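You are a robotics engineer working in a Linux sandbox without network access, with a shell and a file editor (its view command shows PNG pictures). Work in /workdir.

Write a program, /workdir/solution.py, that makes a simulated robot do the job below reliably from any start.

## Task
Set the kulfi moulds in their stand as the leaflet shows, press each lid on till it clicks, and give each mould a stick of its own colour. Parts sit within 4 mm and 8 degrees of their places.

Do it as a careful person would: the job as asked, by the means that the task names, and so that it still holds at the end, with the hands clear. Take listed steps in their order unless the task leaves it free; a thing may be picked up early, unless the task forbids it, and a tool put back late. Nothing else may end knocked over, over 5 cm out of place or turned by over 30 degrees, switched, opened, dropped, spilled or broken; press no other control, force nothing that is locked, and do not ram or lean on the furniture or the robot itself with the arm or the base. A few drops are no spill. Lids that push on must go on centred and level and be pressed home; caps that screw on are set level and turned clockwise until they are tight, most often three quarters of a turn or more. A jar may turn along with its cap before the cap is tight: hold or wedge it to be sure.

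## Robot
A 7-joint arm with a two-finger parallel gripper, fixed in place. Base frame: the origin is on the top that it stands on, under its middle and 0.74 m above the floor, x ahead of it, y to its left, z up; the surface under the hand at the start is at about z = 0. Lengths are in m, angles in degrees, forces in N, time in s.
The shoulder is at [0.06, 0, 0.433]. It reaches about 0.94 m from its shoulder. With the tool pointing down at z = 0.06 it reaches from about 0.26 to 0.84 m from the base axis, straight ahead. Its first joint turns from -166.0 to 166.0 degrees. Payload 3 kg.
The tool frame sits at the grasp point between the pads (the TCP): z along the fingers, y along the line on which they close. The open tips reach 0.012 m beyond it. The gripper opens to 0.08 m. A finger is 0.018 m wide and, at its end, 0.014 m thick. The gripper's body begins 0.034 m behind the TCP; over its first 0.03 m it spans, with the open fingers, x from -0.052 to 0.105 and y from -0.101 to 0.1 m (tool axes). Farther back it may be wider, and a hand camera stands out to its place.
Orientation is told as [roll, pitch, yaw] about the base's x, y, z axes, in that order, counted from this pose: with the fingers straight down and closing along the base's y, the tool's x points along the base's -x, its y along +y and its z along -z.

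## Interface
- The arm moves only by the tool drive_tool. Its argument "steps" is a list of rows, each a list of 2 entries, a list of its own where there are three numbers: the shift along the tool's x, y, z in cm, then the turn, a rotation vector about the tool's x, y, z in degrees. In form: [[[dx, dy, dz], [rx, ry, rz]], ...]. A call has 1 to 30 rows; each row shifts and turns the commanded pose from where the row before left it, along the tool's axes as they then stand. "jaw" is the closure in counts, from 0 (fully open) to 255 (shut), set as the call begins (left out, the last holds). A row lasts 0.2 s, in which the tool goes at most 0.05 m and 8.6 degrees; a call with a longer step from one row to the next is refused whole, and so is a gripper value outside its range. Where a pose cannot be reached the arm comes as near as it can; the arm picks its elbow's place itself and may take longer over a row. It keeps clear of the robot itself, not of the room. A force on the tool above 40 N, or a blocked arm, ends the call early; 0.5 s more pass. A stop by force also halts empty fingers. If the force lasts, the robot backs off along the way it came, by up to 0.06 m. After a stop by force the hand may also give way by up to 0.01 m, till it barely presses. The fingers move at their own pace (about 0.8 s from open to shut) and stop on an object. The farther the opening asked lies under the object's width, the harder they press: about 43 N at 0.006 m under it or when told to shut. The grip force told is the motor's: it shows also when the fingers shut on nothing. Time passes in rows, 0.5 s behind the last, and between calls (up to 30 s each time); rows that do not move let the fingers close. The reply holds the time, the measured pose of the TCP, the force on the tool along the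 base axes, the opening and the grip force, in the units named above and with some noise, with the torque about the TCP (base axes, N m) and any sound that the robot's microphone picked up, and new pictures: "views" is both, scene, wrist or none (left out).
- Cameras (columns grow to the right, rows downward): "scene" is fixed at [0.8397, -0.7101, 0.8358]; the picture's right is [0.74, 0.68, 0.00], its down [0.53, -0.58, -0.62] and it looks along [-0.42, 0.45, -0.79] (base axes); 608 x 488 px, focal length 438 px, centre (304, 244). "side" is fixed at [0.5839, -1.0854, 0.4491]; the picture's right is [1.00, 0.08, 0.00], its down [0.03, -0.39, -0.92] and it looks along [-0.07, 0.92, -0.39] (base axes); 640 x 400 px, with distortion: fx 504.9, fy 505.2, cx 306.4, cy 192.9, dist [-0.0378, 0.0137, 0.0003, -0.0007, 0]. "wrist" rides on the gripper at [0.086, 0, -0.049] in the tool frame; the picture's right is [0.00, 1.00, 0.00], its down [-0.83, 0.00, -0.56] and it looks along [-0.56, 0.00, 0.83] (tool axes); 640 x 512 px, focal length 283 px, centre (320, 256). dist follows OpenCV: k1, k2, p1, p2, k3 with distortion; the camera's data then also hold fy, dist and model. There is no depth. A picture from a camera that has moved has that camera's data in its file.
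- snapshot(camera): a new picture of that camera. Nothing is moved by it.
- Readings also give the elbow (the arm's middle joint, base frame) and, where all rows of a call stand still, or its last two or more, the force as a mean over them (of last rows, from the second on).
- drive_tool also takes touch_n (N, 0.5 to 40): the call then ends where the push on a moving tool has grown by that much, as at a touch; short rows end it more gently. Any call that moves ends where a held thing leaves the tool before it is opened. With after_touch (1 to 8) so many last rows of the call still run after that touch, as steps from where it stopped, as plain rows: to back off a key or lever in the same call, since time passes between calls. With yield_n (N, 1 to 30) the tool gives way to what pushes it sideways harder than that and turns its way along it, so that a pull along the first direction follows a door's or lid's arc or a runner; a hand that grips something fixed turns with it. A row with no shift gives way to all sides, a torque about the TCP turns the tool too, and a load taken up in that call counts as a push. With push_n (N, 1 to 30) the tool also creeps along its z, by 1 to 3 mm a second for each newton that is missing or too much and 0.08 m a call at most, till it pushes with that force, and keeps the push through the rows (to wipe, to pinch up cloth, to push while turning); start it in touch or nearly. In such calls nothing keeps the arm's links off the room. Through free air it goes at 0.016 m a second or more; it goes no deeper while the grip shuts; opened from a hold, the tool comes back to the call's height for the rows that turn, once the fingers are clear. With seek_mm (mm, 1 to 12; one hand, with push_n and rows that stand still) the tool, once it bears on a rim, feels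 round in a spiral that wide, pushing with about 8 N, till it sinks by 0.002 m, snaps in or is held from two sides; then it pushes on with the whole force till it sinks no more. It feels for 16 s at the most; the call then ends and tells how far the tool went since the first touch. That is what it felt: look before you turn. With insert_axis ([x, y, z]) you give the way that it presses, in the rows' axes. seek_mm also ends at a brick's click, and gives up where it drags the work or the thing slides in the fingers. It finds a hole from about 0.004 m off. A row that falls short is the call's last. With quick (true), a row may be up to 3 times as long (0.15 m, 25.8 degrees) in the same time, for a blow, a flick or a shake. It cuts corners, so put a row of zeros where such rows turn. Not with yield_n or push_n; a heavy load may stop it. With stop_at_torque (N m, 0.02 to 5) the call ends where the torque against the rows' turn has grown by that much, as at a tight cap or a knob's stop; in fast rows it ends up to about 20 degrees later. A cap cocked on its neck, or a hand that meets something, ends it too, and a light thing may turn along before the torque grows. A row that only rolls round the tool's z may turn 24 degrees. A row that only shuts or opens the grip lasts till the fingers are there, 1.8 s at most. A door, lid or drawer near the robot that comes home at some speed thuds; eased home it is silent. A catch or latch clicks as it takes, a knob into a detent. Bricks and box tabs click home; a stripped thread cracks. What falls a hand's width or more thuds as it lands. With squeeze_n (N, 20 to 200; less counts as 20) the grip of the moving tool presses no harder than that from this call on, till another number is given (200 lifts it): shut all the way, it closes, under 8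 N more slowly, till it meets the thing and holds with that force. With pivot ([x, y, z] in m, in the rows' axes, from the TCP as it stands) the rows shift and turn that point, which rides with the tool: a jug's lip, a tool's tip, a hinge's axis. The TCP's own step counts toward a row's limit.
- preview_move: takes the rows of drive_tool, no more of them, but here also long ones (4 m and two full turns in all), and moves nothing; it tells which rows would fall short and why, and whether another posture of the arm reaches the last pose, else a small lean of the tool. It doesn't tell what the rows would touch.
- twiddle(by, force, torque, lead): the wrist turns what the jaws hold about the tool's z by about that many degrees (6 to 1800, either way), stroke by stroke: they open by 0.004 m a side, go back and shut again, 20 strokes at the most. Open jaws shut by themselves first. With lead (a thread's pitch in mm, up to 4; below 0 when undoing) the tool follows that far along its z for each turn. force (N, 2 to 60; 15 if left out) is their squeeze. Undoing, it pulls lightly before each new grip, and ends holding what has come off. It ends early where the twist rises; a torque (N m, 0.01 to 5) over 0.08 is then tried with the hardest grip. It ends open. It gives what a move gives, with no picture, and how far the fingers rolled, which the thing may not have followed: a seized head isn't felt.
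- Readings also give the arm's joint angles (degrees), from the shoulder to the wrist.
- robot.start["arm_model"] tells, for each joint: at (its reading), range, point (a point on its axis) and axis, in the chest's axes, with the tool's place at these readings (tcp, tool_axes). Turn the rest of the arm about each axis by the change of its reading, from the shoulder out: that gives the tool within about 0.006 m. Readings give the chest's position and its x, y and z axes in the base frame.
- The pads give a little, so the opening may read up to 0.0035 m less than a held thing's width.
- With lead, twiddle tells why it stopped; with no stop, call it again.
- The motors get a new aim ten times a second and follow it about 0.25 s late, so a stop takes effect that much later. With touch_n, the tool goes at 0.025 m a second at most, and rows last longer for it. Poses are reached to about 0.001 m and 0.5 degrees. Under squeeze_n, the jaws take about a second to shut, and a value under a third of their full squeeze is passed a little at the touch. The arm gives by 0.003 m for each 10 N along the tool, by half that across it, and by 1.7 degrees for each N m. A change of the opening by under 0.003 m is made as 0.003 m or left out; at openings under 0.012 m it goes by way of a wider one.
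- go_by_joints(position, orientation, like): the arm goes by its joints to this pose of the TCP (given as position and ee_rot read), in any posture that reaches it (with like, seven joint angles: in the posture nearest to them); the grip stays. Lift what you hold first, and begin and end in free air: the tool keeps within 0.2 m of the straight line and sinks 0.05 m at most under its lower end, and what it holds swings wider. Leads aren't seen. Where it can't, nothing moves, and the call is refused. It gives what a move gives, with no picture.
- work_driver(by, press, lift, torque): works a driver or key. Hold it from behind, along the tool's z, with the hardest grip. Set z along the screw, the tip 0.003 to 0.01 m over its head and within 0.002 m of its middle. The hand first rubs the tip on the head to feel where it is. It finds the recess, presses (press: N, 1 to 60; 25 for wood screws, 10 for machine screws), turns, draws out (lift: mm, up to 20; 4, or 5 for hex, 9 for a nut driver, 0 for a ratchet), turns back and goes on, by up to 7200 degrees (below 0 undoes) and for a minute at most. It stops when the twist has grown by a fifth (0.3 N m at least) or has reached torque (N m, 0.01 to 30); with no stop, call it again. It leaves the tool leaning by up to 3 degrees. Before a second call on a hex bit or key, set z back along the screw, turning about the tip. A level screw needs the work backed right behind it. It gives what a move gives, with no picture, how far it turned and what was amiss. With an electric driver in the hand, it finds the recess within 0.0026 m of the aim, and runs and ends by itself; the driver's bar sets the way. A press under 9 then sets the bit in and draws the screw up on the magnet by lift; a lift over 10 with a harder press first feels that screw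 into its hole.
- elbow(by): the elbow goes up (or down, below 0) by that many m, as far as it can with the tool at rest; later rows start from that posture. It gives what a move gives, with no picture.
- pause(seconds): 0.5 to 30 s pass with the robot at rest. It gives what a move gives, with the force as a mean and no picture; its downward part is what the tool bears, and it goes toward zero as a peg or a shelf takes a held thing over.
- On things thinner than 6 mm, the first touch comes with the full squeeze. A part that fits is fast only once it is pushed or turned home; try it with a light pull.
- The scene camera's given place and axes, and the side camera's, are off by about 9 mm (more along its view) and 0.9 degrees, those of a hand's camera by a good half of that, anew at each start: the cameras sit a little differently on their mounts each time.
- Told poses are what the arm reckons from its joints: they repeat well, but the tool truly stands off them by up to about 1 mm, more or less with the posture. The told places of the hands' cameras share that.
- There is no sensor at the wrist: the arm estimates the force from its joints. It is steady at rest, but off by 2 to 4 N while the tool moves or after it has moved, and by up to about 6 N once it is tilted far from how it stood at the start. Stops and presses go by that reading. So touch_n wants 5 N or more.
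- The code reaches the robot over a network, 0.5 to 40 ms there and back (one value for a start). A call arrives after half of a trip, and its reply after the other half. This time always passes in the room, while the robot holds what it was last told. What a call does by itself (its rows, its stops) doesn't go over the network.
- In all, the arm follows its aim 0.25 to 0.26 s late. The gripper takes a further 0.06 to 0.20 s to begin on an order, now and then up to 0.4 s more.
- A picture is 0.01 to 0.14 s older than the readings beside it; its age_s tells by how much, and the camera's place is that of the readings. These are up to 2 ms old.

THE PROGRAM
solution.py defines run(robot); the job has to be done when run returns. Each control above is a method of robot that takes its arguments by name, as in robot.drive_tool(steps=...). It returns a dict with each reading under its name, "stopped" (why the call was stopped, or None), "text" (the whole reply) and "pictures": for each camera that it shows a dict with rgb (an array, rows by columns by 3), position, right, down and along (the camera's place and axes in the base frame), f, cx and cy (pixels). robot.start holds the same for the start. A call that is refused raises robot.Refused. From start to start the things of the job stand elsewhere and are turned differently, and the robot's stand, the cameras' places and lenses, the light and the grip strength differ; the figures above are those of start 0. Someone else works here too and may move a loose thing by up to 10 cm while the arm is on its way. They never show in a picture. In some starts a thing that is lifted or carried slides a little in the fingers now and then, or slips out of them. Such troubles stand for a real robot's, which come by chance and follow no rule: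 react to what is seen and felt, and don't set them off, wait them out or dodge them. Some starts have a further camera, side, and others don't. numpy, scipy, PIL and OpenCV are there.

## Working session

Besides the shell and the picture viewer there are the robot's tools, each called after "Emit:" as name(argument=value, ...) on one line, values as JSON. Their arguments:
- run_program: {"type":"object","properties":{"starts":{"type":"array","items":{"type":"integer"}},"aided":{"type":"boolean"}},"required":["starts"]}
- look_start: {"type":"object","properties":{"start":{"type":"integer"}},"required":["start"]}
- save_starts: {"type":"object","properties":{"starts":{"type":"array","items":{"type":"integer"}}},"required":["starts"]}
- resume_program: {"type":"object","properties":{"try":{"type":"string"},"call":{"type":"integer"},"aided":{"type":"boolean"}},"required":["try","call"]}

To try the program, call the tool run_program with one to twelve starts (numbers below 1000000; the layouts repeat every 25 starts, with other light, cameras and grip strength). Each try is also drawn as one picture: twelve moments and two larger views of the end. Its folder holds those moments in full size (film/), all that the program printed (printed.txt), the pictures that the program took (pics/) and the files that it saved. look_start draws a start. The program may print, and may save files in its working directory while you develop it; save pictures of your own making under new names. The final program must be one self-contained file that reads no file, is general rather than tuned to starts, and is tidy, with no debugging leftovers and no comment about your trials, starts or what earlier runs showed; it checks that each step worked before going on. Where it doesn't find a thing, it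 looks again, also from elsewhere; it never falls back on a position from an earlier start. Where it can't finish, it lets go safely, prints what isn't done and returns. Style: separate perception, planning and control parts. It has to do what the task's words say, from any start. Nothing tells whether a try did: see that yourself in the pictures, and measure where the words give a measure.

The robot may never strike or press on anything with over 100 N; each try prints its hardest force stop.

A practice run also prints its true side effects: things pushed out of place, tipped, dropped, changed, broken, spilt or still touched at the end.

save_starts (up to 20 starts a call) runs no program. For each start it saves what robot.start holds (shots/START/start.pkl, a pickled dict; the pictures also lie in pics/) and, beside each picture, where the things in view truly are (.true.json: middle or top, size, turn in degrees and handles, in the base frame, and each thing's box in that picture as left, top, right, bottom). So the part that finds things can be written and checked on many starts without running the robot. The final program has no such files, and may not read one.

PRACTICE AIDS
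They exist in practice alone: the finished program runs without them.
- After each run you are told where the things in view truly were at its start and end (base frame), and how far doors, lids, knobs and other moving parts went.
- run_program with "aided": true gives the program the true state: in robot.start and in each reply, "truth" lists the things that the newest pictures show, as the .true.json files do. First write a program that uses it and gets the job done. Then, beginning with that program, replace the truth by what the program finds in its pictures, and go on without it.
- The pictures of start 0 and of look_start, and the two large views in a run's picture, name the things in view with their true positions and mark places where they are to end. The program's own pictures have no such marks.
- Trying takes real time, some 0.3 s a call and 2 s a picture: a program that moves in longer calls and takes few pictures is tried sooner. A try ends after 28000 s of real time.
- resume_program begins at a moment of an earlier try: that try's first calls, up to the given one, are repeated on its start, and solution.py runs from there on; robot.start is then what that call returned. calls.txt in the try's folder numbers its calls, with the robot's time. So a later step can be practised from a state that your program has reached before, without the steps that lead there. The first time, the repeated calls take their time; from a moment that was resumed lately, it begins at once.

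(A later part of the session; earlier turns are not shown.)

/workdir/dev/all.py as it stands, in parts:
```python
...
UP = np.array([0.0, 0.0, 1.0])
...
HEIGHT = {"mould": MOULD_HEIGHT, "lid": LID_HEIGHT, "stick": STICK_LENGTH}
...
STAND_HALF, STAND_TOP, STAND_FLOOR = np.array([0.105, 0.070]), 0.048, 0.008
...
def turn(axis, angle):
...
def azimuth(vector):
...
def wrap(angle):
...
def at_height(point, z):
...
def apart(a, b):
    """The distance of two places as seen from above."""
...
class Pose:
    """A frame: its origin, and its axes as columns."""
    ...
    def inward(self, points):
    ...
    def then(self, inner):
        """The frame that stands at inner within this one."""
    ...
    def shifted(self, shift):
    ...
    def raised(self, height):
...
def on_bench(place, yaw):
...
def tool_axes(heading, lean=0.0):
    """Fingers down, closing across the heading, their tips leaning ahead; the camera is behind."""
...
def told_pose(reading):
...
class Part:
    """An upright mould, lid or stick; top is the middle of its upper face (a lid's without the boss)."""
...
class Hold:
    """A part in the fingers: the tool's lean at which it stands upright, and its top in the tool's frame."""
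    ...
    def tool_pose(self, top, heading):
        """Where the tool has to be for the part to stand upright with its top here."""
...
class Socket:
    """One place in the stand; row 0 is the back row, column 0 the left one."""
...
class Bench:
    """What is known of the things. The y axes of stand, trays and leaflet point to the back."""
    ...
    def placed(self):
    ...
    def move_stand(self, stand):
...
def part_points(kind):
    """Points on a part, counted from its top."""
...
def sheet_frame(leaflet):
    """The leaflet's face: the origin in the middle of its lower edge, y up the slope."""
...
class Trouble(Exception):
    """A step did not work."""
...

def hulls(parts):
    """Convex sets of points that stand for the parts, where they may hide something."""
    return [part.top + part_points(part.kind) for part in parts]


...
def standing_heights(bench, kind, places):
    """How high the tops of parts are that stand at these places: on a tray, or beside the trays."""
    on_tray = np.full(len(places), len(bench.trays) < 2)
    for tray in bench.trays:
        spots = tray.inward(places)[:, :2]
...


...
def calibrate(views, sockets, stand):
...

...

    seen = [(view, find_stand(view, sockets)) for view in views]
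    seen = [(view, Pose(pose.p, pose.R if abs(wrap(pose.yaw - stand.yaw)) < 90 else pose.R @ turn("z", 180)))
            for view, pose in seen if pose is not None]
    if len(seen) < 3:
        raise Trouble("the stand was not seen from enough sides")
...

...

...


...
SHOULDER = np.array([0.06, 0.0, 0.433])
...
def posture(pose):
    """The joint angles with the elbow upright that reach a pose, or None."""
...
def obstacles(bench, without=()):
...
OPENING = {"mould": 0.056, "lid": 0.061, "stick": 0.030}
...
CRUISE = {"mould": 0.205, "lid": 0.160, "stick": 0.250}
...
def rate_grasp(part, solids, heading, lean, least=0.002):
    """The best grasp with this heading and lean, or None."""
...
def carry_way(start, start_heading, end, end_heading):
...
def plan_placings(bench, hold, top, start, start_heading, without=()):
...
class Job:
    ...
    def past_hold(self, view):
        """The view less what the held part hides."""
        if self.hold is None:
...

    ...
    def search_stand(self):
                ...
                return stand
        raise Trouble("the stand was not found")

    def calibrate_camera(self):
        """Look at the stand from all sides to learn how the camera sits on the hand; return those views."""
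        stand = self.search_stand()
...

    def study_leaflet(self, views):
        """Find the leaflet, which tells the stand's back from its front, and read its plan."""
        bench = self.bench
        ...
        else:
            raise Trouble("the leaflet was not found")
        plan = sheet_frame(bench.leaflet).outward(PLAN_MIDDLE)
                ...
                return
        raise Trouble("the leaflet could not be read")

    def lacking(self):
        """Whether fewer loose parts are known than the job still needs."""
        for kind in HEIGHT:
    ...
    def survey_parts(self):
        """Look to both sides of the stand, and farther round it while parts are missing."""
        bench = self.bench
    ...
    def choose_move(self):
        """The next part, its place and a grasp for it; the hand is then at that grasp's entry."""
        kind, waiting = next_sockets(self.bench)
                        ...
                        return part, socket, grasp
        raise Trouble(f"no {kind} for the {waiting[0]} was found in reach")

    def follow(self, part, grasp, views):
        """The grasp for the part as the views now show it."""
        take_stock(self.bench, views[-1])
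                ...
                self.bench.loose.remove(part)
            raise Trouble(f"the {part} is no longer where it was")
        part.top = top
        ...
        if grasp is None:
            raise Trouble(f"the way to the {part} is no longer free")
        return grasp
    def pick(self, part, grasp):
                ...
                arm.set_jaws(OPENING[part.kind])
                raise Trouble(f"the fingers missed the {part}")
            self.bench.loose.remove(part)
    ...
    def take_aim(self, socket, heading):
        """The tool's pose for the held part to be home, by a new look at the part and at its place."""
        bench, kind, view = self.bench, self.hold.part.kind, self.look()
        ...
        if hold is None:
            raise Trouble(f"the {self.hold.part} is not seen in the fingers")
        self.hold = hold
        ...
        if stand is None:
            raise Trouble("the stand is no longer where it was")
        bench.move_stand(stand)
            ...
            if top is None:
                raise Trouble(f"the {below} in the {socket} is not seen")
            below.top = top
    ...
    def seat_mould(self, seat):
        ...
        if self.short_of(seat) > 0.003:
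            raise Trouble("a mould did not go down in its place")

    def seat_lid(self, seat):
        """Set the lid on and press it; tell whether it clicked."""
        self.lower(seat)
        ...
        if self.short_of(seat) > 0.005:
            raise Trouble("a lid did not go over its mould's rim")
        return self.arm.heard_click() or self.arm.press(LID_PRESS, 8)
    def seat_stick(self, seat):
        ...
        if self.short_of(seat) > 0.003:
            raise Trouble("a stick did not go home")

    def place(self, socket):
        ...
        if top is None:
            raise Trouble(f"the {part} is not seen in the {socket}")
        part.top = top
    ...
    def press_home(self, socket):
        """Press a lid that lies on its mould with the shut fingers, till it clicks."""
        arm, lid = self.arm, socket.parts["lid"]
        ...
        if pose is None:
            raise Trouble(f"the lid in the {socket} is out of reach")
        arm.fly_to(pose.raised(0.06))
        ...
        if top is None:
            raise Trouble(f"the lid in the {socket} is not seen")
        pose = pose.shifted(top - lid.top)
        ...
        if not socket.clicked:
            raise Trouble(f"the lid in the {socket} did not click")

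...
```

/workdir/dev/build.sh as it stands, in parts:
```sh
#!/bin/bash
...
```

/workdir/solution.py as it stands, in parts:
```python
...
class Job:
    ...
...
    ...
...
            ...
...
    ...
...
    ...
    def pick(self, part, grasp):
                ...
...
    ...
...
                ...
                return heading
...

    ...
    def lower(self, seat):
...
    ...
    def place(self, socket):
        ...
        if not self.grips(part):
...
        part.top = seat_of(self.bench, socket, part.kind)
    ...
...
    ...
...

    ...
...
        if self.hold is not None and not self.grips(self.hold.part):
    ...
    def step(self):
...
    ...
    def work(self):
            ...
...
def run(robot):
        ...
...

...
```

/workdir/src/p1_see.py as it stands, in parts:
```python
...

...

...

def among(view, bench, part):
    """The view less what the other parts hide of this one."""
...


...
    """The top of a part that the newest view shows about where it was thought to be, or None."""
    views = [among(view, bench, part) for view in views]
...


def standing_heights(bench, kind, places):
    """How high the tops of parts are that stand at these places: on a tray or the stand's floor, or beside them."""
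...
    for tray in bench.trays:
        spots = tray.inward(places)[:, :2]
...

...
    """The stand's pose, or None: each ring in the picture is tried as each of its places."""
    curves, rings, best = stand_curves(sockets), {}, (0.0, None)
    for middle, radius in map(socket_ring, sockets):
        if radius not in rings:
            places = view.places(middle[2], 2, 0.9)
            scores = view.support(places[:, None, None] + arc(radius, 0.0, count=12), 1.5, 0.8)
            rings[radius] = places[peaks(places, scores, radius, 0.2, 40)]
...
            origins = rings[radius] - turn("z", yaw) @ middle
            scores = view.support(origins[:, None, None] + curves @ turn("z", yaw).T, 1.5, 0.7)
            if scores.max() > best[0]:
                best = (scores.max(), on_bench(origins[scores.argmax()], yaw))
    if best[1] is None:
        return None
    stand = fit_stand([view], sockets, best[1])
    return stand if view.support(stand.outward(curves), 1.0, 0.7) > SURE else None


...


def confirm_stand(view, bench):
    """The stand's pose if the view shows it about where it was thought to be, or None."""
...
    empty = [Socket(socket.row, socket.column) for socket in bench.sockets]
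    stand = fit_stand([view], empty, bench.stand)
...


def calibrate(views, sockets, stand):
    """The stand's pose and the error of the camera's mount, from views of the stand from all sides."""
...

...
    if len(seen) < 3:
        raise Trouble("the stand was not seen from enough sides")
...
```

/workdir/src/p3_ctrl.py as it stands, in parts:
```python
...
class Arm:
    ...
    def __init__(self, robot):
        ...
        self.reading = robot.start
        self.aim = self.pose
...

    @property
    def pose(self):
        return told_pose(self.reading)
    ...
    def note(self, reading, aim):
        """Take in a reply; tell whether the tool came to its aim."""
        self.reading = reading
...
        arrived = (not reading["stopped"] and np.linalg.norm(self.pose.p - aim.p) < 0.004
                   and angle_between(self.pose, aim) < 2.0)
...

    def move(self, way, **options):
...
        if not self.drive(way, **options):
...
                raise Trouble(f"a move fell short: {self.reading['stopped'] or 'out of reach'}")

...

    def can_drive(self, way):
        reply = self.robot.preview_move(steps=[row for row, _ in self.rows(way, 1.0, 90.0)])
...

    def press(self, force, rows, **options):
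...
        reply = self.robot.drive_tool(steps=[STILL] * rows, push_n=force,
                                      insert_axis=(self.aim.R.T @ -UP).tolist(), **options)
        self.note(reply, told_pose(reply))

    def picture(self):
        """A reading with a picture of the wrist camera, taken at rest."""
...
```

View /workdir/view/a.png

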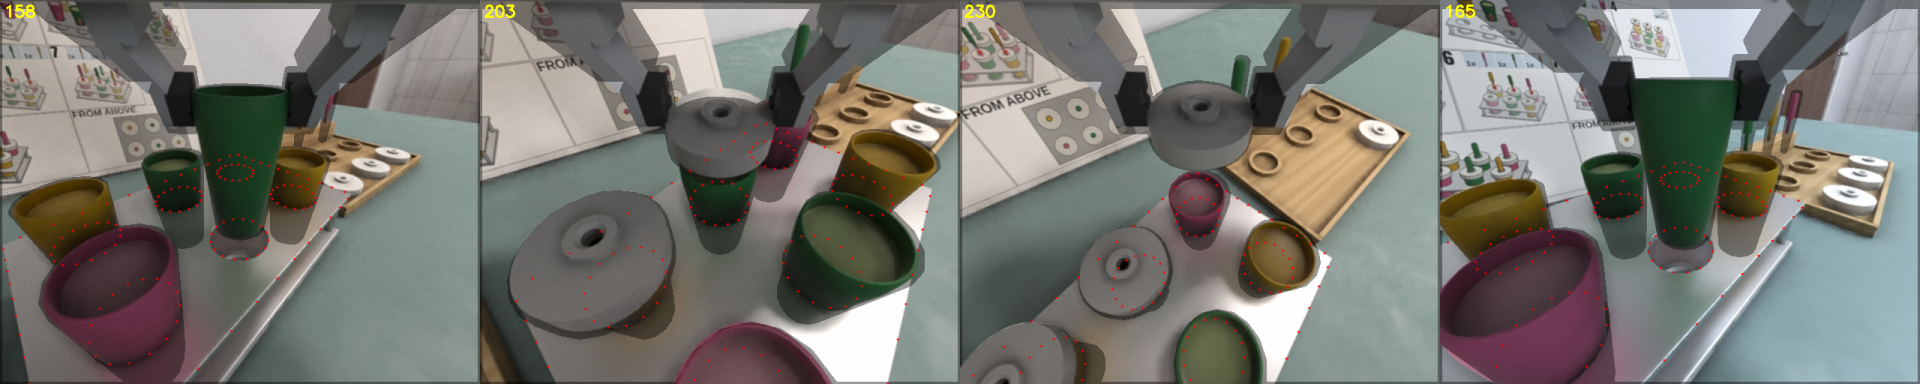

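```bash
cd /workdir && python - <<'E'
s=open('src/p1_see.py').read()
s=s.replace('''def hulls(parts):
    """Convex sets of points that stand for the parts, where they may hide something."""
    return [part.top + part_points(part.kind) for part in parts]''','''def hulls(parts, floor=0.0):
    """Convex sets of points that stand for the parts, from a height upward."""
    return [np.maximum(part.top + part_points(part.kind), [-np.inf, -np.inf, floor]) for part in parts]''')
a=s.index('def among('); b=s.index('def standing_heights')
s=s[:a]+'''def among(view, bench, part):
    """The view less what the other parts hide of this one."""
    others = hulls(other for other in bench.loose if other is not part)
    others += hulls((other for other in bench.placed() if other is not part), STAND_TOP)
    return view.behind([points for points in others if points[:, 2].max() > part.top[2] - 0.001
                        or apart(points.mean(0), part.top) > 0.01], part.top)


def locate(views, bench, part, height_spread=0.0002, least=SURE):
    """The top of a part that the newest view shows about where it was thought to be, or None."""
    views = [among(view, bench, part) for view in views]
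    shifts = np.mgrid[-6:7, -6:7, 0:1].reshape(3, -1).T * 0.001
    scores = likeness(views[-1], part.kind, part.colour, part.top + shifts, 2.0, 0.35)
    top = refine(views, part.kind, part.top + shifts[(scores - 5 * np.linalg.norm(shifts, axis=1)).argmax()], height_spread)
    return top if likeness(views[-1], part.kind, part.colour, top, 1.5, 0.35) > least else None


'''+s[b:]
s=s.replace('''    on_tray = np.full(len(places), len(bench.trays) < 2)
''','''    on_tray = (np.abs(bench.stand.inward(places)[:, :2]) < STAND_HALF).all(1) | (len(bench.trays) < 2)
''').replace('on a tray, or beside the trays','on a tray or the stand\'s floor, or beside them')
a=s.index('def find_stand('); b=s.index('def calibrate')
s=s[:a]+'''def find_stand(view, sockets, yaws=range(0, 180, 2)):
    """The stand's pose, or None: each ring in the picture is tried as each of its places."""
    curves, rings, best = stand_curves(sockets), {}, (0.0, None)
    for middle, radius in map(socket_ring, sockets):
        if radius not in rings:
            places = view.places(middle[2], 2, 0.9)
            scores = view.support(places[:, None, None] + arc(radius, 0.0, count=12), 1.5, 0.8)
            rings[radius] = places[peaks(places, scores, radius, 0.2, 40)]
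        for yaw in yaws if len(rings[radius]) else ():
            origins = rings[radius] - turn("z", yaw) @ middle
            scores = view.support(origins[:, None, None] + curves @ turn("z", yaw).T, 1.5, 0.7)
            if scores.max() > best[0]:
                best = (scores.max(), on_bench(origins[scores.argmax()], yaw))
    if best[1] is None:
        return None
    stand = fit_stand([view], sockets, best[1])
    return stand if view.support(stand.outward(curves), 1.0, 0.7) > SURE else None


def yaws_near(stand):
    return stand.yaw + np.arange(-60, 61, 2)


def confirm_stand(view, bench):
    """The stand's pose if the view shows it about where it was thought to be, or None."""
    view = view.behind(hulls(bench.loose), at_height(bench.stand.p, STAND_TOP)).less(hulls(bench.placed(), STAND_TOP))
    empty = [Socket(socket.row, socket.column) for socket in bench.sockets]
    stand = fit_stand([view], empty, bench.stand)
    return stand if view.support(stand.outward(stand_curves(empty)), 1.5, 0.15) > NEW else None


'''+s[b:]
s=s.replace('''    seen = [(view, find_stand(view, sockets)) for view in views]
    seen = [(view, Pose(pose.p, pose.R if abs(wrap(pose.yaw - stand.yaw)) < 90 else pose.R @ turn("z", 180)))
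            for view, pose in seen if pose is not None]
''','''    seen = [(view, find_stand(view, sockets, yaws_near(stand))) for view in views]
    seen = [(view, pose) for view, pose in seen if pose is not None]
''')
open('src/p1_see.py','w').write(s)

c=open('src/p3_ctrl.py').read()
c=c.replace('''        self.aim = self.pose

    @property
    def pose''','''        self.aim = self.pose
        self.clicks = 0

    @property
    def pose''',1)
c=c.replace('''        self.reading = reading
        arrived''','''        self.reading = reading
        self.clicks += any(line.startswith("heard") and ("snap" in line or "click" in line)
                           for line in reading["text"].splitlines())
        arrived''')
a=c.index('    def move(self'); b=c.index('    def can_drive')
c=c[:a]+'''    def move(self, way, **options):
        """Go through these poses, making up once for an aim that had drifted."""
        if not self.drive(way, **options):
            near = not self.reading["stopped"] and np.linalg.norm(self.pose.p - way[-1].p) < 0.03
            if not (near and self.drive(way[-1:], **options)):
                raise Trouble(f"a move fell short: {self.reading['stopped'] or 'out of reach'}")

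    def descend(self, pose, touch):
        """Go straight down to a pose or till a touch; tell how far above the pose the tool stopped."""
        if not self.drive([pose], step=0.005, touch_n=touch):
            self.aim = Pose(at_height(pose.p, self.pose.p[2]), pose.R)
        return self.pose.p[2] - pose.p[2]

'''+c[b:]
a=c.index('    def press(self'); b=c.index('    def picture')
c=c[:a]+'''    def press(self, force, rows, **options):
        """Push straight down with this force."""
        reply = self.robot.drive_tool(steps=[STILL] * rows, push_n=force,
                                      insert_axis=(self.aim.R.T @ -UP).tolist(), **options)
        self.note(reply, told_pose(reply))

'''+c[b:]
open('src/p3_ctrl.py','w').write(c)
E
cat > src/p4_job.py <<'E'


# ======================================================================================
# The job
# ======================================================================================

SQUEEZE, GUARD, TOUCH, LID_PRESS, STICK_PRESS = 30, 8, 6, 28, 15
GRIP_WIDTH = {"mould": (0.036, 0.045), "lid": (0.043, 0.052), "stick": (0.007, 0.015)}
ABOVE = {"mould": 0.052, "lid": 0.036, "stick": 0.072}
TRIES_IN_A_ROW, TRIES_IN_ALL = 6, 30


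class Job:
    def __init__(self, robot):
        self.arm = Arm(robot)
        self.bench = Bench(sockets=[Socket(row, column) for row in (0, 1) for column in range(3)])
        self.mount_error = upright(np.zeros(3))
        self.hold = None
        self.goal = None

    # ---- looking round ----

    def look(self):
        return View(self.arm.picture(), self.mount_error)

    def past_hold(self, view):
        """The view less what the held part hides."""
        return view.less([view.tool.then(self.hold.frame).outward(part_points(self.hold.part.kind))])

    def look_at(self, target, distance, wish):
        pose = plan_view(self.bench, target, distance, wish)
        if pose is None:
            return None
        self.arm.fly_to(pose)
        return self.look()

    def search_stand(self, **options):
        for pose in OVERVIEWS:
            self.arm.fly_to(pose)
            stand = find_stand(self.look(), self.bench.sockets, **options)
            if stand is not None:
                return stand
        raise Trouble("the stand was not found")

    def calibrate_camera(self):
        """Look at the stand from all sides to learn how the camera sits on the hand; return those views."""
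        stand = self.search_stand()
        outward = azimuth(stand.p - SHOULDER)
        offsets = sorted(np.clip((stand.yaw + 90 * k - outward + 135) % 360 - 135, -110, 200) for k in range(4))
        readings = []
        for offset in offsets:
            lengthwise = abs(wrap(2 * (outward + offset - stand.yaw))) < 90
            pose = Pose(at_height(stand.p, 0.22 if lengthwise else 0.30), tool_axes(outward + offset))
            if posture(pose) is not None:
                self.arm.fly_to(pose)
                readings.append(self.arm.picture())
        views = [View(reading, self.mount_error) for reading in readings]
        self.bench.stand, self.mount_error = calibrate(views, self.bench.sockets, stand)
        return [View(reading, self.mount_error) for reading in readings]

    def study_leaflet(self, views):
        """Find the leaflet, which tells the stand's back from its front, and read its plan."""
        bench = self.bench
        for side in (bench.stand, on_bench(bench.stand.p, bench.stand.yaw + 180)):
            view = max(views, key=lambda view: view.camera.R[:, 2] @ side.R[:, 1])
            bench.leaflet = find_leaflet(view, bench.sockets, side)
            if bench.leaflet is not None:
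                bench.stand = side
                break
        else:
            raise Trouble("the leaflet was not found")
        plan = sheet_frame(bench.leaflet).outward(PLAN_MIDDLE + [0.0, 0.0, 0.02])
        for distance, heading in ((0.19, 90), (0.22, 115), (0.22, 65)):
            view = self.look_at(plan, distance, bench.leaflet.yaw + heading)
            colours = view and read_leaflet(view, bench.sockets, bench.leaflet)
            if colours:
                for socket, colour in zip(bench.sockets, colours):
                    socket.colour = colour
                return
        raise Trouble("the leaflet could not be read")

    def lacking(self):
        """Whether fewer loose parts are known than the job still needs."""
        parts = self.bench.loose + ([self.hold.part] if self.hold else [])
        for kind in HEIGHT:
            for socket in self.bench.sockets:
                like = [part for part in parts if part.kind == kind and suits(part, socket)]
                waiting = [other for other in self.bench.sockets
                           if kind not in other.parts and (kind == "lid" or other.colour == socket.colour)]
                if len(like) < len(waiting):
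                    return True
        return False

    def survey_parts(self):
        """Look to both sides of the stand, and farther round it while parts are missing."""
        bench = self.bench
        sides = [(-0.25, 0.0, 90), (0.25, 0.0, 90)]
        farther = [(0.0, 0.05, 90), (-0.25, 0.0, 0), (0.25, 0.0, 180), (-0.15, -0.15, 90), (0.15, -0.15, 90),
                   (-0.40, 0.0, 180), (0.40, 0.0, 0), (-0.2, 0.1, 45), (0.2, 0.1, 135)]
        for count, (x, y, heading) in enumerate(sides + farther):
            if count >= len(sides) and not self.lacking():
                break
            view = self.look_at(bench.stand.outward([x, y, 0.04]), 0.34, bench.stand.yaw + heading)
            if view is not None:
                take_stock(bench, view)
                trays = find_trays(bench)
                bench.trays = trays + [old for old in bench.trays if all(apart(old.p, new.p) > 0.2 for new in trays)]

    def survey(self):
        self.arm.rise(0.40)
        self.arm.set_jaws(FULL_OPENING)
        self.study_leaflet(self.calibrate_camera())
        self.survey_parts()

    def find_stand_while_holding(self):
        """Look for the stand from above it, keeping the held part upright."""
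        start = self.arm.aim
        for back in (0.03, 0.10, -0.05):
            place = at_height(self.bench.stand.p, TRANSIT) - back * turn("z", self.arm.heading)[:, 0]
            self.arm.rise(TRANSIT)
            self.arm.move([Pose(place, start.R)])
            stand = find_stand(self.past_hold(self.look()), self.bench.sockets, yaws_near(self.bench.stand))
            if stand is not None:
                return self.bench.move_stand(stand)
        raise Trouble("the stand was not found")

    def inspect_stand(self):
        """Find the stand anew, and make the record of what is in it agree with two views."""
        bench, views = self.bench, []
        for heading in (90, 180, 0):
            view = self.look_at(at_height(bench.stand.p, 0.08), 0.25, bench.stand.yaw + heading)
            stand = view and find_stand(view, bench.sockets, yaws_near(bench.stand))
            if stand:
                bench.move_stand(stand)
                views.append(view)
                if not any(self.doubts(socket, views) for socket in bench.sockets):
                    return
        if not views:
            bench.move_stand(self.search_stand(yaws=yaws_near(bench.stand)))
            raise Trouble("the stand had been moved")
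        for socket in bench.sockets:
            for part in self.doubts(socket, views):
                if part in socket.parts.values():
                    del socket.parts[part.kind]
                    socket.clicked &= "lid" in socket.parts
                else:
                    socket.parts[part.kind] = part
                    bench.loose = [other for other in bench.loose if apart(other.top, part.top) > 0.01]

    def doubts(self, socket, views):
        """The next part if all views show it in this place already, else its last part if none shows that."""
        due = [kind for kind in HEIGHT if kind not in socket.parts]
        if due:
            part = Part(due[0], "white" if due[0] == "lid" else socket.colour, seat_of(self.bench, socket, due[0]))
            if all(locate([view], self.bench, part, 0.001, NEW) is not None for view in views):
                return [part]
        last = list(socket.parts.values())[-1:]
        return [part for part in last if all(locate([view], self.bench, part) is None for view in views)]

    # ---- taking a part ----

    def choose_move(self):
        """The next part, its place and a grasp for it; the hand is then at that grasp's entry."""
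        kind, waiting = next_sockets(self.bench)
        parts = [part for part in self.bench.loose if part.kind == kind]
        for part in sorted(parts, key=lambda part: abs(apart(part.top, SHOULDER) - 0.52)):
            for socket in (socket for socket in waiting if suits(part, socket)):
                for grasp in plan_moves(self.bench, part, socket):
                    self.arm.fly_to(grasp.entry)
                    if self.arm.can_drive([grasp.hover, grasp.grip, grasp.hover, grasp.entry]):
                        return part, socket, grasp
        raise Trouble(f"no {kind} for the {waiting[0]} was found in reach")

    def follow(self, part, grasp, views):
        """The grasp for the part as the views now show it."""
        bench = self.bench
        take_stock(bench, views[-1])
        top = locate(views, bench, part, 0.002 if len(views) > 1 else 0.0002) if part in bench.loose else None
        if top is None:
            bench.loose = [other for other in bench.loose if other is not part]
            raise Trouble(f"the {part} is no longer where it was")
        part.top = top
        grasp = rate_grasp(part, obstacles(bench, [part]), grasp.heading, grasp.lean, -0.001)
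        if grasp is None:
            raise Trouble(f"the way to the {part} is no longer free")
        return grasp

    def pick(self, part, grasp):
        arm = self.arm
        arm.set_jaws(OPENING[part.kind])
        views = [self.look()]
        grasp = self.follow(part, grasp, views)
        entry = grasp.entry
        try:
            arm.move([entry, grasp.hover], touch_n=GUARD)
            views.append(self.look())
            grasp = self.follow(part, grasp, views)
            arm.move([grasp.hover], touch_n=GUARD)
            short = arm.descend(grasp.grip, GUARD)
            if arm.reading["stopped"]:
                if short > 0.002:
                    raise Trouble(f"the fingers met something at the {part}")
                arm.move([arm.aim.raised(0.001)])
            arm.set_jaws(0.0, squeeze_n=SQUEEZE)
            if not self.grips(part):
                arm.set_jaws(OPENING[part.kind])
                raise Trouble(f"the fingers missed the {part}")
            self.bench.loose.remove(part)
            self.hold = Hold(part, grasp.lean, arm.pose.inward(part.top) * [1, 0, 1])
        finally:
            if arm.aim.p[2] < grasp.hover.p[2]:
                arm.move([Pose(at_height(arm.aim.p, grasp.hover.p[2]), arm.aim.R)], step=0.012)
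            arm.move([entry])

    def grips(self, part):
        low, high = GRIP_WIDTH[part.kind]
        return low < self.arm.width < high

    # ---- setting a part in its place ----

    def carry_over(self, top, below=()):
        """Bring the held part over where its top is to be; return the heading with which it is to go down."""
        arm, cruise = self.arm, CRUISE[self.hold.part.kind]
        arm.rise(cruise)
        for heading in plan_placings(self.bench, self.hold, top, arm.aim, arm.heading, below):
            seat = self.hold.tool_pose(top, heading)
            way = carry_way(arm.aim, arm.heading, Pose(at_height(seat.p, cruise), seat.R), heading)
            if arm.can_drive(way + [seat]):
                arm.move(way)
                return heading
        raise Trouble(f"no way was found for the {self.hold.part}")

    def take_aim(self, socket, heading, views):
        """The tool's pose for the held part to be home, by a new look at the part and at its place."""
        bench, kind, view = self.bench, self.hold.part.kind, self.look()
        hold = find_held(view, self.hold) if self.grips(self.hold.part) else None
        if hold is None:
            raise Trouble(f"the {self.hold.part} is not seen in the fingers")
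        self.hold = hold
        views.append(self.past_hold(view))
        if kind == "mould":
            stand = confirm_stand(views[-1], bench)
            if stand is None:
                raise Trouble("the stand is no longer where it was")
            bench.move_stand(stand)
        else:
            below = socket.parts["mould" if kind == "lid" else "lid"]
            top = locate(views, bench, below)
            if top is None:
                raise Trouble(f"the {below} in the {socket} is not seen")
            below.top = top
        return hold.tool_pose(seat_of(bench, socket, kind), heading)

    def lower(self, seat):
        """Go down till the touch; tell how far above the seat that is."""
        return self.arm.descend(seat.raised(-0.004), TOUCH) - 0.004

    def press(self, seat, force, rows, **options):
        self.arm.press(force, rows, **options)
        return self.arm.pose.p[2] - seat.p[2]

    def seat_mould(self, seat):
        if self.lower(seat) > 0.003 and self.press(seat, 10, 4, seek_mm=4) > 0.003:
            raise Trouble("a mould did not go down in its place")

    def seat_lid(self, seat):
        """Set the lid on and press it; tell whether it clicked."""
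        clicks = self.arm.clicks
        if self.lower(seat) > 0.0055 and self.press(seat, 10, 4, seek_mm=4) > 0.0055:
            raise Trouble("a lid did not go over its mould's rim")
        if self.arm.clicks == clicks:
            self.press(seat, LID_PRESS, 8)
        return self.arm.clicks > clicks

    def seat_stick(self, seat):
        short = self.lower(seat)
        if short > 0.05:
            short = self.press(seat, 10, 4, seek_mm=4)
        if 0.002 < short <= 0.05:
            short = self.press(seat, STICK_PRESS, 16)
        if short > 0.003:
            raise Trouble("a stick did not go home")

    def place(self, socket):
        arm, part, views = self.arm, self.hold.part, []
        heading = self.carry_over(seat_of(self.bench, socket, part.kind), socket.parts.values())
        seat = self.take_aim(socket, heading, views)
        arm.move([Pose(at_height(seat.p, arm.aim.p[2]), seat.R), seat.raised(ABOVE[part.kind])], touch_n=GUARD)
        seat = self.take_aim(socket, heading, views)
        arm.move([seat.raised(ABOVE[part.kind])])
        if part.kind == "mould":
            self.seat_mould(seat)
        elif part.kind == "lid":
            socket.clicked = self.seat_lid(seat)
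        else:
            self.seat_stick(seat)
        if not self.grips(part):
            raise Trouble(f"the {part} left the fingers")
        part.top = seat_of(self.bench, socket, part.kind)
        socket.parts[part.kind] = part
        self.let_go()
        top = locate([self.look()], self.bench, part)
        if top is None:
            raise Trouble(f"the {part} is not seen in the {socket}")
        part.top = top

    def let_go(self):
        self.arm.set_jaws(OPENING[self.hold.part.kind])
        self.hold = None
        self.arm.move([self.arm.aim.raised(0.05)], step=0.017)

    def put_back(self):
        """Set the held part down where it was taken."""
        part = self.hold.part
        self.lower(self.hold.tool_pose(part.top, self.carry_over(part.top)))
        self.let_go()
        self.bench.loose.append(part)

    def press_home(self, socket):
        """Press a lid that lies on its mould with the shut fingers, till it clicks."""
        arm, lid, clicks = self.arm, socket.parts["lid"], self.arm.clicks
        pose = plan_thumb(self.bench, socket)
        if pose is None:
            raise Trouble(f"the lid in the {socket} is out of reach")
        arm.fly_to(pose.raised(0.06))
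        top = locate([self.look()], self.bench, lid, 0.002)
        if top is None:
            raise Trouble(f"the lid in the {socket} is not seen")
        pose = pose.shifted(at_height(top - lid.top, 0.0))
        arm.set_jaws(0.0)
        arm.move([pose.raised(0.06)])
        self.lower(pose)
        self.press(pose, LID_PRESS + 2, 10)
        arm.move([pose.raised(0.06)], step=0.015)
        arm.set_jaws(OPENING["lid"])
        socket.clicked = arm.clicks > clicks
        if not socket.clicked:
            raise Trouble(f"the lid in the {socket} did not click")

    # ---- the whole ----

    def undone(self):
        missing = [f"no {kind} in the {socket}" for kind in HEIGHT for socket in self.bench.sockets
                   if kind not in socket.parts]
        return missing + [f"the lid in the {socket} has not clicked" for socket in self.unpressed()]

    def unpressed(self):
        return [socket for socket in self.bench.sockets if "lid" in socket.parts and not socket.clicked]

    def reorient(self):
        """After a step that went wrong: see anew how things stand."""
        if self.hold is not None and not self.grips(self.hold.part):
            self.hold = None
        if self.hold is not None:
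            return self.find_stand_while_holding()
        self.arm.rise(TRANSIT)
        self.arm.set_jaws(FULL_OPENING)
        self.inspect_stand()
        if self.lacking():
            self.survey_parts()

    def step(self):
        """Do the next thing that is due."""
        if self.hold is None and self.unpressed():
            return self.press_home(self.unpressed()[0])
        if self.hold is None:
            part, self.goal, grasp = self.choose_move()
            self.pick(part, grasp)
        self.place(self.goal)

    def work(self):
        in_a_row, in_all, unsure = 0, 0, False
        while in_a_row < TRIES_IN_A_ROW and in_all < TRIES_IN_ALL:
            try:
                if unsure or not self.undone():
                    self.reorient()
                if not self.undone():
                    return
                self.step()
                in_a_row, unsure = 0, False
            except (Trouble, self.arm.robot.Refused) as trouble:
                print(f"Looking again: {trouble}")
                in_a_row, in_all, unsure = in_a_row + 1, in_all + 1, True

    def finish(self):
        """End with an empty hand, clear of everything."""
        if self.hold is not None and self.grips(self.hold.part):
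            self.put_back()
        self.arm.rise(TRANSIT)


def run(robot):
    job = Job(robot)
    for stage in ((job.survey, job.work), (job.finish,)):
        try:
            for action in stage:
                action()
        except (Trouble, robot.Refused) as trouble:
            print(f"Stopped: {trouble}")
    print("Not done: " + "; ".join(job.undone()) if job.undone() else "Done.")
E
dev/build.sh
```

```text
(no output)
```

Emit:
run_program(starts=[0,3])

```text
start 0: the program ran to its end; ended at 828 s after 502 calls; force stops 0; side effects: none; picture: runs/011_start0/film.png
truly, at the start (base frame, m): kulfi stand middle [0.474, -0.279, 0.024], turned -41.0 degrees; yellow kulfi mould middle [0.323, -0.066, 0.046], turned -38.0 degrees; yellow kulfi stick middle [0.423, -0.065, 0.06], turned -38.0 degrees; green kulfi mould middle [0.385, -0.114, 0.046], turned -38.0 degrees; green kulfi stick middle [0.3, 0.031, 0.06], turned -38.0 degrees; pink kulfi mould middle [0.262, -0.018, 0.046], turned -38.0 degrees; pink kulfi stick middle [0.36, -0.018, 0.06], turned -38.0 degrees; pink kulfi mould middle [0.689, -0.444, 0.046], turned -50.0 degrees; pink kulfi stick middle [0.786, -0.465, 0.06], turned -50.0 degrees; green kulfi mould middle [0.739, -0.504, 0.046], turned -50.0 degrees; green kulfi stick middle [0.686, -0.344, 0.06], turned -50.0 degrees; yellow kulfi mould middle [0.639, -0.384, 0.046], turned -50.0 degrees; yellow kulfi stick middle [0.737, -0.404, 0.06], turned -50.0 degrees; mould lid middle [0.219, -0.074, 0.016], turned -38.0 degrees; mould lid middle [0.28, -0.122, 0.016], turned -38.0 degrees; mould lid middle [0.342, -0.169, 0.016], turned -38.0 degrees
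truly, at the end (base frame, m): kulfi stand middle [0.474, -0.279, 0.024], turned -41.0 degrees; yellow kulfi mould middle [0.503, -0.35, 0.046], turned -44.0 degrees; yellow kulfi stick middle [0.445, -0.21, 0.082], turned -35.0 degrees; green kulfi mould middle [0.496, -0.254, 0.046], turned -67.0 degrees; green kulfi stick middle [0.451, -0.306, 0.082], turned -32.0 degrees; pink kulfi mould middle [0.4, -0.261, 0.046], turned -51.0 degrees; pink kulfi stick middle [0.548, -0.3, 0.082], turned -35.0 degrees; pink kulfi mould middle [0.547, -0.299, 0.046], turned -66.0 degrees; pink kulfi stick middle [0.4, -0.261, 0.082], turned -46.0 degrees; green kulfi mould middle [0.451, -0.306, 0.046], turned -10.0 degrees; green kulfi stick middle [0.497, -0.254, 0.082], turned -53.0 degrees; yellow kulfi mould middle [0.444, -0.21, 0.046], turned -46.0 degrees; yellow kulfi stick middle [0.503, -0.35, 0.082], turned -48.0 degrees; mould lid middle [0.503, -0.35, 0.082], turned -24.0 degrees; mould lid middle [0.4, -0.261, 0.082], turned -26.0 degrees; mould lid middle [0.496, -0.254, 0.082], turned -27.0 degrees
Looking again: the way to the green stick is no longer free
Looking again: the way to the green stick is no longer free
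Done.
cpu 87

start 3: the program ran to its end; ended at 545 s after 349 calls; force stops 1, the hardest at 40 N; side effects: kulfi lid0 is still touched; picture: runs/011_start3/film.png
truly, at the start (base frame, m): kulfi stand middle [0.523, 0.186, 0.024], turned 4.0 degrees; yellow kulfi mould middle [0.27, 0.191, 0.046], turned 0.0 degrees; yellow kulfi stick middle [0.348, 0.253, 0.06], turned 0.0 degrees; green kulfi mould middle [0.348, 0.191, 0.046], turned 0.0 degrees; green kulfi stick middle [0.192, 0.253, 0.06], turned 0.0 degrees; pink kulfi mould middle [0.192, 0.191, 0.046], turned 0.0 degrees; pink kulfi stick middle [0.27, 0.252, 0.06], turned 0.0 degrees; pink kulfi mould middle [0.814, 0.186, 0.046], turned 4.0 degrees; pink kulfi stick middle [0.888, 0.252, 0.06], turned 4.0 degrees; green kulfi mould middle [0.892, 0.192, 0.046], turned 4.0 degrees; green kulfi stick middle [0.732, 0.243, 0.06], turned 4.0 degrees; yellow kulfi mould middle [0.736, 0.181, 0.046], turned 4.0 degrees; yellow kulfi stick middle [0.81, 0.248, 0.06], turned 4.0 degrees; mould lid middle [0.192, 0.121, 0.016], turned 0.0 degrees; mould lid middle [0.27, 0.121, 0.016], turned 0.0 degrees; mould lid middle [0.348, 0.121, 0.016], turned 0.0 degrees
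truly, at the end (base frame, m): kulfi stand middle [0.523, 0.186, 0.024], turned 4.0 degrees; yellow kulfi mould middle [0.593, 0.155, 0.046], turned 4.0 degrees; yellow kulfi stick middle [0.348, 0.253, 0.06], turned 0.0 degrees; green kulfi mould middle [0.521, 0.221, 0.046], turned 1.0 degrees; green kulfi stick middle [0.192, 0.253, 0.06], turned 0.0 degrees; pink kulfi mould middle [0.457, 0.147, 0.046], turned 4.0 degrees; pink kulfi stick middle [0.27, 0.252, 0.06], turned 0.0 degrees; pink kulfi mould middle [0.589, 0.224, 0.046], turned -26.0 degrees; pink kulfi stick middle [0.888, 0.252, 0.06], turned 4.0 degrees; green kulfi mould middle [0.525, 0.152, 0.046], turned 39.0 degrees; green kulfi stick middle [0.732, 0.243, 0.06], turned 4.0 degrees; yellow kulfi mould middle [0.452, 0.216, 0.046], turned 8.0 degrees; yellow kulfi stick middle [0.81, 0.248, 0.06], turned 4.0 degrees; mould lid middle [0.592, 0.155, 0.146], turned 31.0 degrees; mould lid middle [0.457, 0.147, 0.082], turned 0.0 degrees; mould lid middle [0.521, 0.221, 0.082], turned 3.0 degrees
Looking again: the yellow mould in the front right place is not seen
Looking again: the yellow mould in the front right place is not seen
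Looking again: the yellow mould in the front right place is not seen
Looking again: the yellow mould in the front right place is not seen
Looking again: the yellow mould in the front right place is not seen
Looking again: the yellow mould in the front right place is not seen
Stopped: no way was found for the white lid
Not done: no lid in the front right place; no stick in the back left place; no stick in the back middle place; no stick in the back right place; no stick in the front left place; no stick in the front middle place; no stick in the front right place
cpu 70
```

```bash
cd /workdir && git init -q 2>/dev/null; printf 'runs\nshots\nview\npics\nstart0\n__pycache__\ndev/all.py\n' > .gitignore; git add -A >/dev/null; git -c user.name=a -c user.email=a@b commit -qm "first full job"
cd dev; python tr.py 011_start3 1 400 | grep -E "stopped|heard|seat_|press" | cut -c1-250 | sed -e 's/the commanded pose now lies.*got//' -e 's/the force on the tool changed by as much as was asked/touch/' | tail -22;  echo; python tr.py 011_start0 1 600 | grep -E "seat_stick" | cut -c1-200 | sed -e 's/\["stopped in row/STOP/'
```

```text
51 place/seat_mould/lower/descend 12 {'touch_n': 6} [0.5219, 0.2211, 0.0807] [0.1, -0.1, 75.3] F[-1.3, -1.6, 1.5] w0.0404 ["stopped in row 12: touch; the commanded pose now lies on the row's line, as fa
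74 place/seat_mould/lower/descend 12 {'touch_n': 6} [0.4546, 0.2158, 0.08] [0.0, -0.1, 48.9] F[0.8, -1.3, 0.7] w0.0408 ["stopped in row 12: touch; the commanded pose now lies on the row's line, as far a
97 place/seat_mould/lower/descend 12 {'touch_n': 6} [0.5897, 0.2247, 0.0805] [-0.2, 0.0, 52.8] F[-1.5, -0.3, 0.4] w0.041 ["stopped in row 12: touch; the commanded pose now lies on the row's line, as far
120 place/seat_mould/lower/descend 12 {'touch_n': 6} [0.5927, 0.1555, 0.0805] [0.1, -0.2, 86.1] F[0.6, -1.1, -0.5] w0.0412 ['stops so far: 1, the hardest at 40 N', 'stopped in row 12: the force on the tool passed its limit at 40 N (the readings are f
143 place/seat_mould/lower/descend 12 {'touch_n': 6} [0.4572, 0.1468, 0.0801] [0.0, 3.5, 40.3] F[2.1, 0.1, 1.8] w0.0414 ['stops so far: 1, the hardest at 40 N', "stopped in row 12: touch; the commanded 
166 place/seat_mould/lower/descend 12 {'touch_n': 6} [0.5232, 0.1499, 0.0815] [0.0, -28.7, 48.1] F[1.0, -2.3, 2.7] w0.0412 ['stops so far: 1, the hardest at 40 N', "stopped in row 12: touch; the command
189 place/seat_lid/lower/descend 9 {'touch_n': 6} [0.4526, 0.2153, 0.0955] [-0.2, -0.2, 38.6] F[0.1, -1.9, 2.2] w0.0468 ['stops so far: 1, the hardest at 40 N', "stopped in row 9: touch; the commanded p
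190 place/seat_lid/press/press 8 {'push_n': 28} [0.4545, 0.2168, 0.093] [-0.1, -0.9, 38.7] F[-5.0, -3.7, 27.7] w0.0468 ['mean force: [-3.98, -3.31, 24.04]', 'heard: snap', 'stops so far: 1, the hardest at 40 N'] H[-0.9  0.2  7.4]/0.4
214 place/seat_lid/lower/descend 9 {'touch_n': 6} [0.5209, 0.2206, 0.095] [0.1, -0.1, 45.7] F[-1.4, -0.1, 0.7] w0.0478 ['heard: snap', 'stops so far: 1, the hardest at 40 N', "stopped in row 9: touch; t
237 place/seat_lid/lower/descend 9 {'touch_n': 6} [0.5894, 0.2234, 0.095] [0.0, -0.4, 42.8] F[-1.2, 0.2, 2.4] w0.0476 ['stops so far: 1, the hardest at 40 N', "stopped in row 9: touch; the commanded pos
238 place/seat_lid/press/press 8 {'push_n': 28} [0.5906, 0.2249, 0.0897] [0.0, -0.6, 42.8] F[-8.7, 0.0, 24.5] w0.0476 ['mean force: [-8.71, -0.87, 22.2]', 'heard: snap', 'stops so far: 1, the hardest at 40 N'] H[0.2 0.2 6.9]/0.2
262 place/seat_lid/lower/descend 9 {'touch_n': 6} [0.4566, 0.1467, 0.0952] [-0.1, 3.6, 50.6] F[-0.4, -0.7, -0.1] w0.0476 ['heard: snap', 'stops so far: 1, the hardest at 40 N', "stopped in row 9: touch;
285 place/seat_lid/lower/descend 9 {'touch_n': 6} [0.5185, 0.1442, 0.0997] [-0.4, -33.0, 48.3] F[-0.5, -2.7, 4.2] w0.0442 ['stops so far: 1, the hardest at 40 N', "stopped in row 9: touch; the commanded
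286 place/seat_lid/press/press 8 {'push_n': 28} [0.5189, 0.1445, 0.0981] [-0.4, -33.5, 48.5] F[-4.3, -2.3, 27.8] w0.0442 ['mean force: [-4.02, -2.31, 24.62]', 'heard: snap', 'stops so far: 1, the hardest at 40 N'] H[-1.1  0.1 14.6]/32.9

350 place/seat_stick/lower/descend 16 {'touch_n': 6} [0.4457, -0.2103, 0.1234] [-0.1, -0.1, 11.3] F[-2.1, -1.0, 0.0] w0.0118 STOP 16: the force on the tool changed by as much as was asked;
373 place/seat_stick/lower/descend 16 {'touch_n': 6} [0.4963, -0.254, 0.1235] [-0.2, -0.7, -10.2] F[-1.2, -1.7, 1.6] w0.0122 STOP 16: the force on the tool changed by as much as was asked;
396 place/seat_stick/lower/descend 16 {'touch_n': 6} [0.5484, -0.2996, 0.1224] [0.0, -0.3, 18.3] F[-1.8, 0.3, 1.3] w0.0122 STOP 16: the force on the tool changed by as much as was asked; t
419 place/seat_stick/lower/descend 16 {'touch_n': 6} [0.5037, -0.3498, 0.1229] [-0.2, -0.4, -8.2] F[-3.0, -0.2, 1.2] w0.0122 STOP 16: the force on the tool changed by as much as was asked;
470 place/seat_stick/lower/descend 16 {'touch_n': 6} [0.4537, -0.305, 0.1236] [-0.2, 6.0, 51.7] F[-2.2, -0.9, -0.7] w0.0122 STOP 16: the force on the tool changed by as much as was asked; 
493 place/seat_stick/lower/descend 16 {'touch_n': 6} [0.4004, -0.2621, 0.1218] [0.1, -28.1, -7.7] F[-2.0, 1.5, 1.8] w0.0122 STOP 16: the force on the tool changed by as much as was asked; bash: git: command not found
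bash: git: command not found
```

```bash
cd /workdir/dev; cat > sh.py <<'E'
from load import *
def overlay(d,b=None):
    v=view(d); bb,h,_=d['state']; bb=b or bb
    C=[M.outline_at(p.kind,M.upright(p.top),v) for p in bb.parts() if np.linalg.norm(p.top-v.camera.p)<.5]
    if h: C.append(M.outline_at(h.part.kind,v.tool.then(h.frame),v,True))
    return draw(v,C,1,mask=False,text=str(d['n'])+' '+d['where'][-3][:9])
if __name__=='__main__':
    L=log(sys.argv[1]); a,b=int(sys.argv[2]),int(sys.argv[3])
    ims=[overlay(d) for d in L[:-1] if a<=d['n']<=b and d.get('pictures')][:int(sys.argv[4]) if len(sys.argv)>4 else 6]
    mont(ims,3 if len(ims)<=6 else 4,'/workdir/view/a.png',.85 if len(ims)<=6 else .7)
E
python tr.py 011_start3 283 312 | cut -c1-230; python sh.py 011_start3 283 312
```

```text
283 place/take_aim/look 1 {'views': 'wrist'} [0.5184, 0.1442, 0.1346] [-0.3, -33.0, 48.3] F[-0.4, -0.8, 1.3] w0.0442 ['mean force: [-0.44, -0.8, 1.34]', 'stops so far: 1, the hardest at 40 N'] H[-0.9  0.2 14.7]/33.2
284 place 1  [0.5184, 0.1442, 0.1346] [-0.3, -33.0, 48.3] F[-0.4, -0.8, 1.3] w0.0442 ['stops so far: 1, the hardest at 40 N'] H[-1.1  0.1 14.6]/32.9
285 place/seat_lid/lower/descend 9 {'touch_n': 6} [0.5185, 0.1442, 0.0997] [-0.4, -33.0, 48.3] F[-0.5, -2.7, 4.2] w0.0442 ['stops so far: 1, the hardest at 40 N', "stopped in row 9: the force on the tool changed by as much as was 
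286 place/seat_lid/press/press 8 {'push_n': 28} [0.5189, 0.1445, 0.0981] [-0.4, -33.5, 48.5] F[-4.3, -2.3, 27.8] w0.0442 ['mean force: [-4.02, -2.31, 24.62]', 'heard: snap', 'stops so far: 1, the hardest at 40 N'] H[-1.1  0.1 14.6
287 place/let_go/set_jaws 1 {'jaw': 61} [0.5188, 0.1446, 0.0982] [-0.4, -33.5, 48.5] F[-0.5, -1.6, 2.0] w0.0612 ['mean force: [-0.44, -1.52, 2.22]', 'stops so far: 1, the hardest at 40 N'] H[-1.1  0.1 14.6]/32.9
288 place/let_go 3  [0.5183, 0.1447, 0.1379] [-0.3, -33.0, 48.4] F[1.7, -0.8, 0.8] w0.0612 ['stops so far: 1, the hardest at 40 N']
289 place/let_go 1  [0.5196, 0.1438, 0.1481] [-0.3, -33.1, 48.4] F[0.5, -1.1, 1.2] w0.0612 ['stops so far: 1, the hardest at 40 N']
290 place/look 1 {'views': 'wrist'} [0.5194, 0.144, 0.1478] [-0.3, -33.1, 48.4] F[0.3, -1.2, 1.2] w0.0612 ['mean force: [0.34, -1.12, 1.21]', 'stops so far: 1, the hardest at 40 N']
291 choose_move/fly_to/rise 5  [0.5204, 0.1439, 0.3203] [0.0, -33.5, 48.2] F[0.6, -1.6, 1.5] w0.0612 ['stops so far: 1, the hardest at 40 N']
292 <module>/choose_move/fly_to 0  [0.2214, 0.1486, 0.3199] [0.0, 27.8, 12.7] F[-0.1, -0.1, 0.0] w0.0612 ['stops so far: 1, the hardest at 40 N']
293 choose_move/fly_to 5  [0.2217, 0.1481, 0.1603] [0.0, 28.2, 12.6] F[-0.9, 0.3, 0.6] w0.0612 ['stops so far: 1, the hardest at 40 N']
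294 <module>/choose_move/can_drive 4    F w 
295 <module>/pick/set_jaws 1 {'jaw': 61} [0.2218, 0.148, 0.16] [0.0, 28.0, 12.6] F[-0.8, 0.8, 0.3] w0.0612 ['mean force: [-0.83, 0.81, 0.23]', 'stops so far: 1, the hardest at 40 N']
296 pick/look 1 {'views': 'wrist'} [0.2218, 0.148, 0.16] [0.0, 28.0, 12.6] F[-0.8, 0.8, 0.2] w0.0612 ['mean force: [-0.84, 0.82, 0.24]', 'stops so far: 1, the hardest at 40 N']
297 pick 5 {'touch_n': 8} [0.1929, 0.1207, 0.0557] [0.0, 28.0, 12.7] F[0.2, -1.0, 0.4] w0.0612 ['stops so far: 1, the hardest at 40 N']
298 pick/look 1 {'views': 'wrist'} [0.1927, 0.1206, 0.0558] [0.0, 28.0, 12.7] F[0.1, -1.0, 0.3] w0.0612 ['mean force: [0.13, -0.97, 0.35]', 'stops so far: 1, the hardest at 40 N']
299 pick 1 {'touch_n': 8} [0.1928, 0.1206, 0.0558] [0.0, 28.0, 12.7] F[0.1, -1.0, 0.3] w0.0612 ['stops so far: 1, the hardest at 40 N']
300 pick/descend 6 {'touch_n': 8} [0.1925, 0.121, 0.03] [0.0, 28.1, 12.7] F[1.0, -0.5, 0.6] w0.0612 ['stops so far: 1, the hardest at 40 N']
301 <module>/pick/set_jaws 1 {'jaw': 255, 'squeeze_n': 30} [0.1925, 0.121, 0.0299] [0.0, 28.1, 12.7] F[0.9, -0.6, 0.6] w0.0462 ['mean force: [0.95, -0.49, 0.64]', 'stops so far: 1, the hardest at 40 N']
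302 pick 3  [0.1932, 0.1209, 0.0551] [0.0, 28.1, 12.7] F[0.1, 0.3, -0.4] w0.0462 ['stops so far: 1, the hardest at 40 N'] H[-4.8 -0.   8.2]/-28.0
303 pick 4  [0.2226, 0.147, 0.1601] [0.0, 28.1, 12.7] F[0.2, 0.2, -0.3] w0.0462 ['stops so far: 1, the hardest at 40 N'] H[-4.8 -0.   8.2]/-28.0
304 place/carry_over/can_drive 2    F w  H[-4.8 -0.   8.2]/-28.0
305 place/carry_over 11  [0.5931, 0.1553, 0.1596] [-0.1, 28.1, 46.3] F[-1.1, 0.7, -0.3] w0.0462 ['stops so far: 1, the hardest at 40 N'] H[-4.8 -0.   8.2]/-28.0
306 place/take_aim/look 1 {'views': 'wrist'} [0.593, 0.1555, 0.1598] [-0.1, 28.0, 46.3] F[-0.8, 0.8, -0.2] w0.0462 ['mean force: [-0.82, 0.75, -0.21]', 'stops so far: 1, the hardest at 40 N'] H[-4.8 -0.   8.2]/-28.0
307 place 2 {'touch_n': 8} [0.5947, 0.1551, 0.131] [-0.1, 28.1, 46.3] F[0.2, 0.5, -0.2] w0.0462 ['stops so far: 1, the hardest at 40 N'] H[-4.1 -0.   9. ]/-28.2
308 place/take_aim/look 1 {'views': 'wrist'} [0.5947, 0.1551, 0.1311] [-0.1, 28.1, 46.3] F[0.2, 0.4, -0.2] w0.0462 ['mean force: [0.2, 0.45, -0.19]', 'stops so far: 1, the hardest at 40 N'] H[-4.1 -0.   9. ]/-28.2
309 reorient/find_stand_while_holding/rise 6  [0.5944, 0.1553, 0.3196] [0.0, 28.1, 46.3] F[0.2, -0.3, -0.8] w0.0462 ['stops so far: 1, the hardest at 40 N'] H[-4.1 -0.   9.1]/-28.9
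310 reorient/find_stand_while_holding 3  [0.5021, 0.1647, 0.3199] [-0.1, 28.0, 46.3] F[-0.9, 0.2, 1.0] w0.0462 ['stops so far: 1, the hardest at 40 N'] H[-4.1 -0.   9.1]/-28.9
311 reorient/find_stand_while_holding/look 1 {'views': 'wrist'} [0.5027, 0.1644, 0.3192] [-0.1, 28.1, 46.3] F[-1.6, 0.1, 0.7] w0.0462 ['mean force: [-1.64, 0.15, 0.61]', 'stops so far: 1, the hardest at 40 N'] H[-4.1 -0.   9.1]/-2
312 place/carry_over/can_drive 2    F w  H[-4.1 -0.   9.1]/-28.9
```

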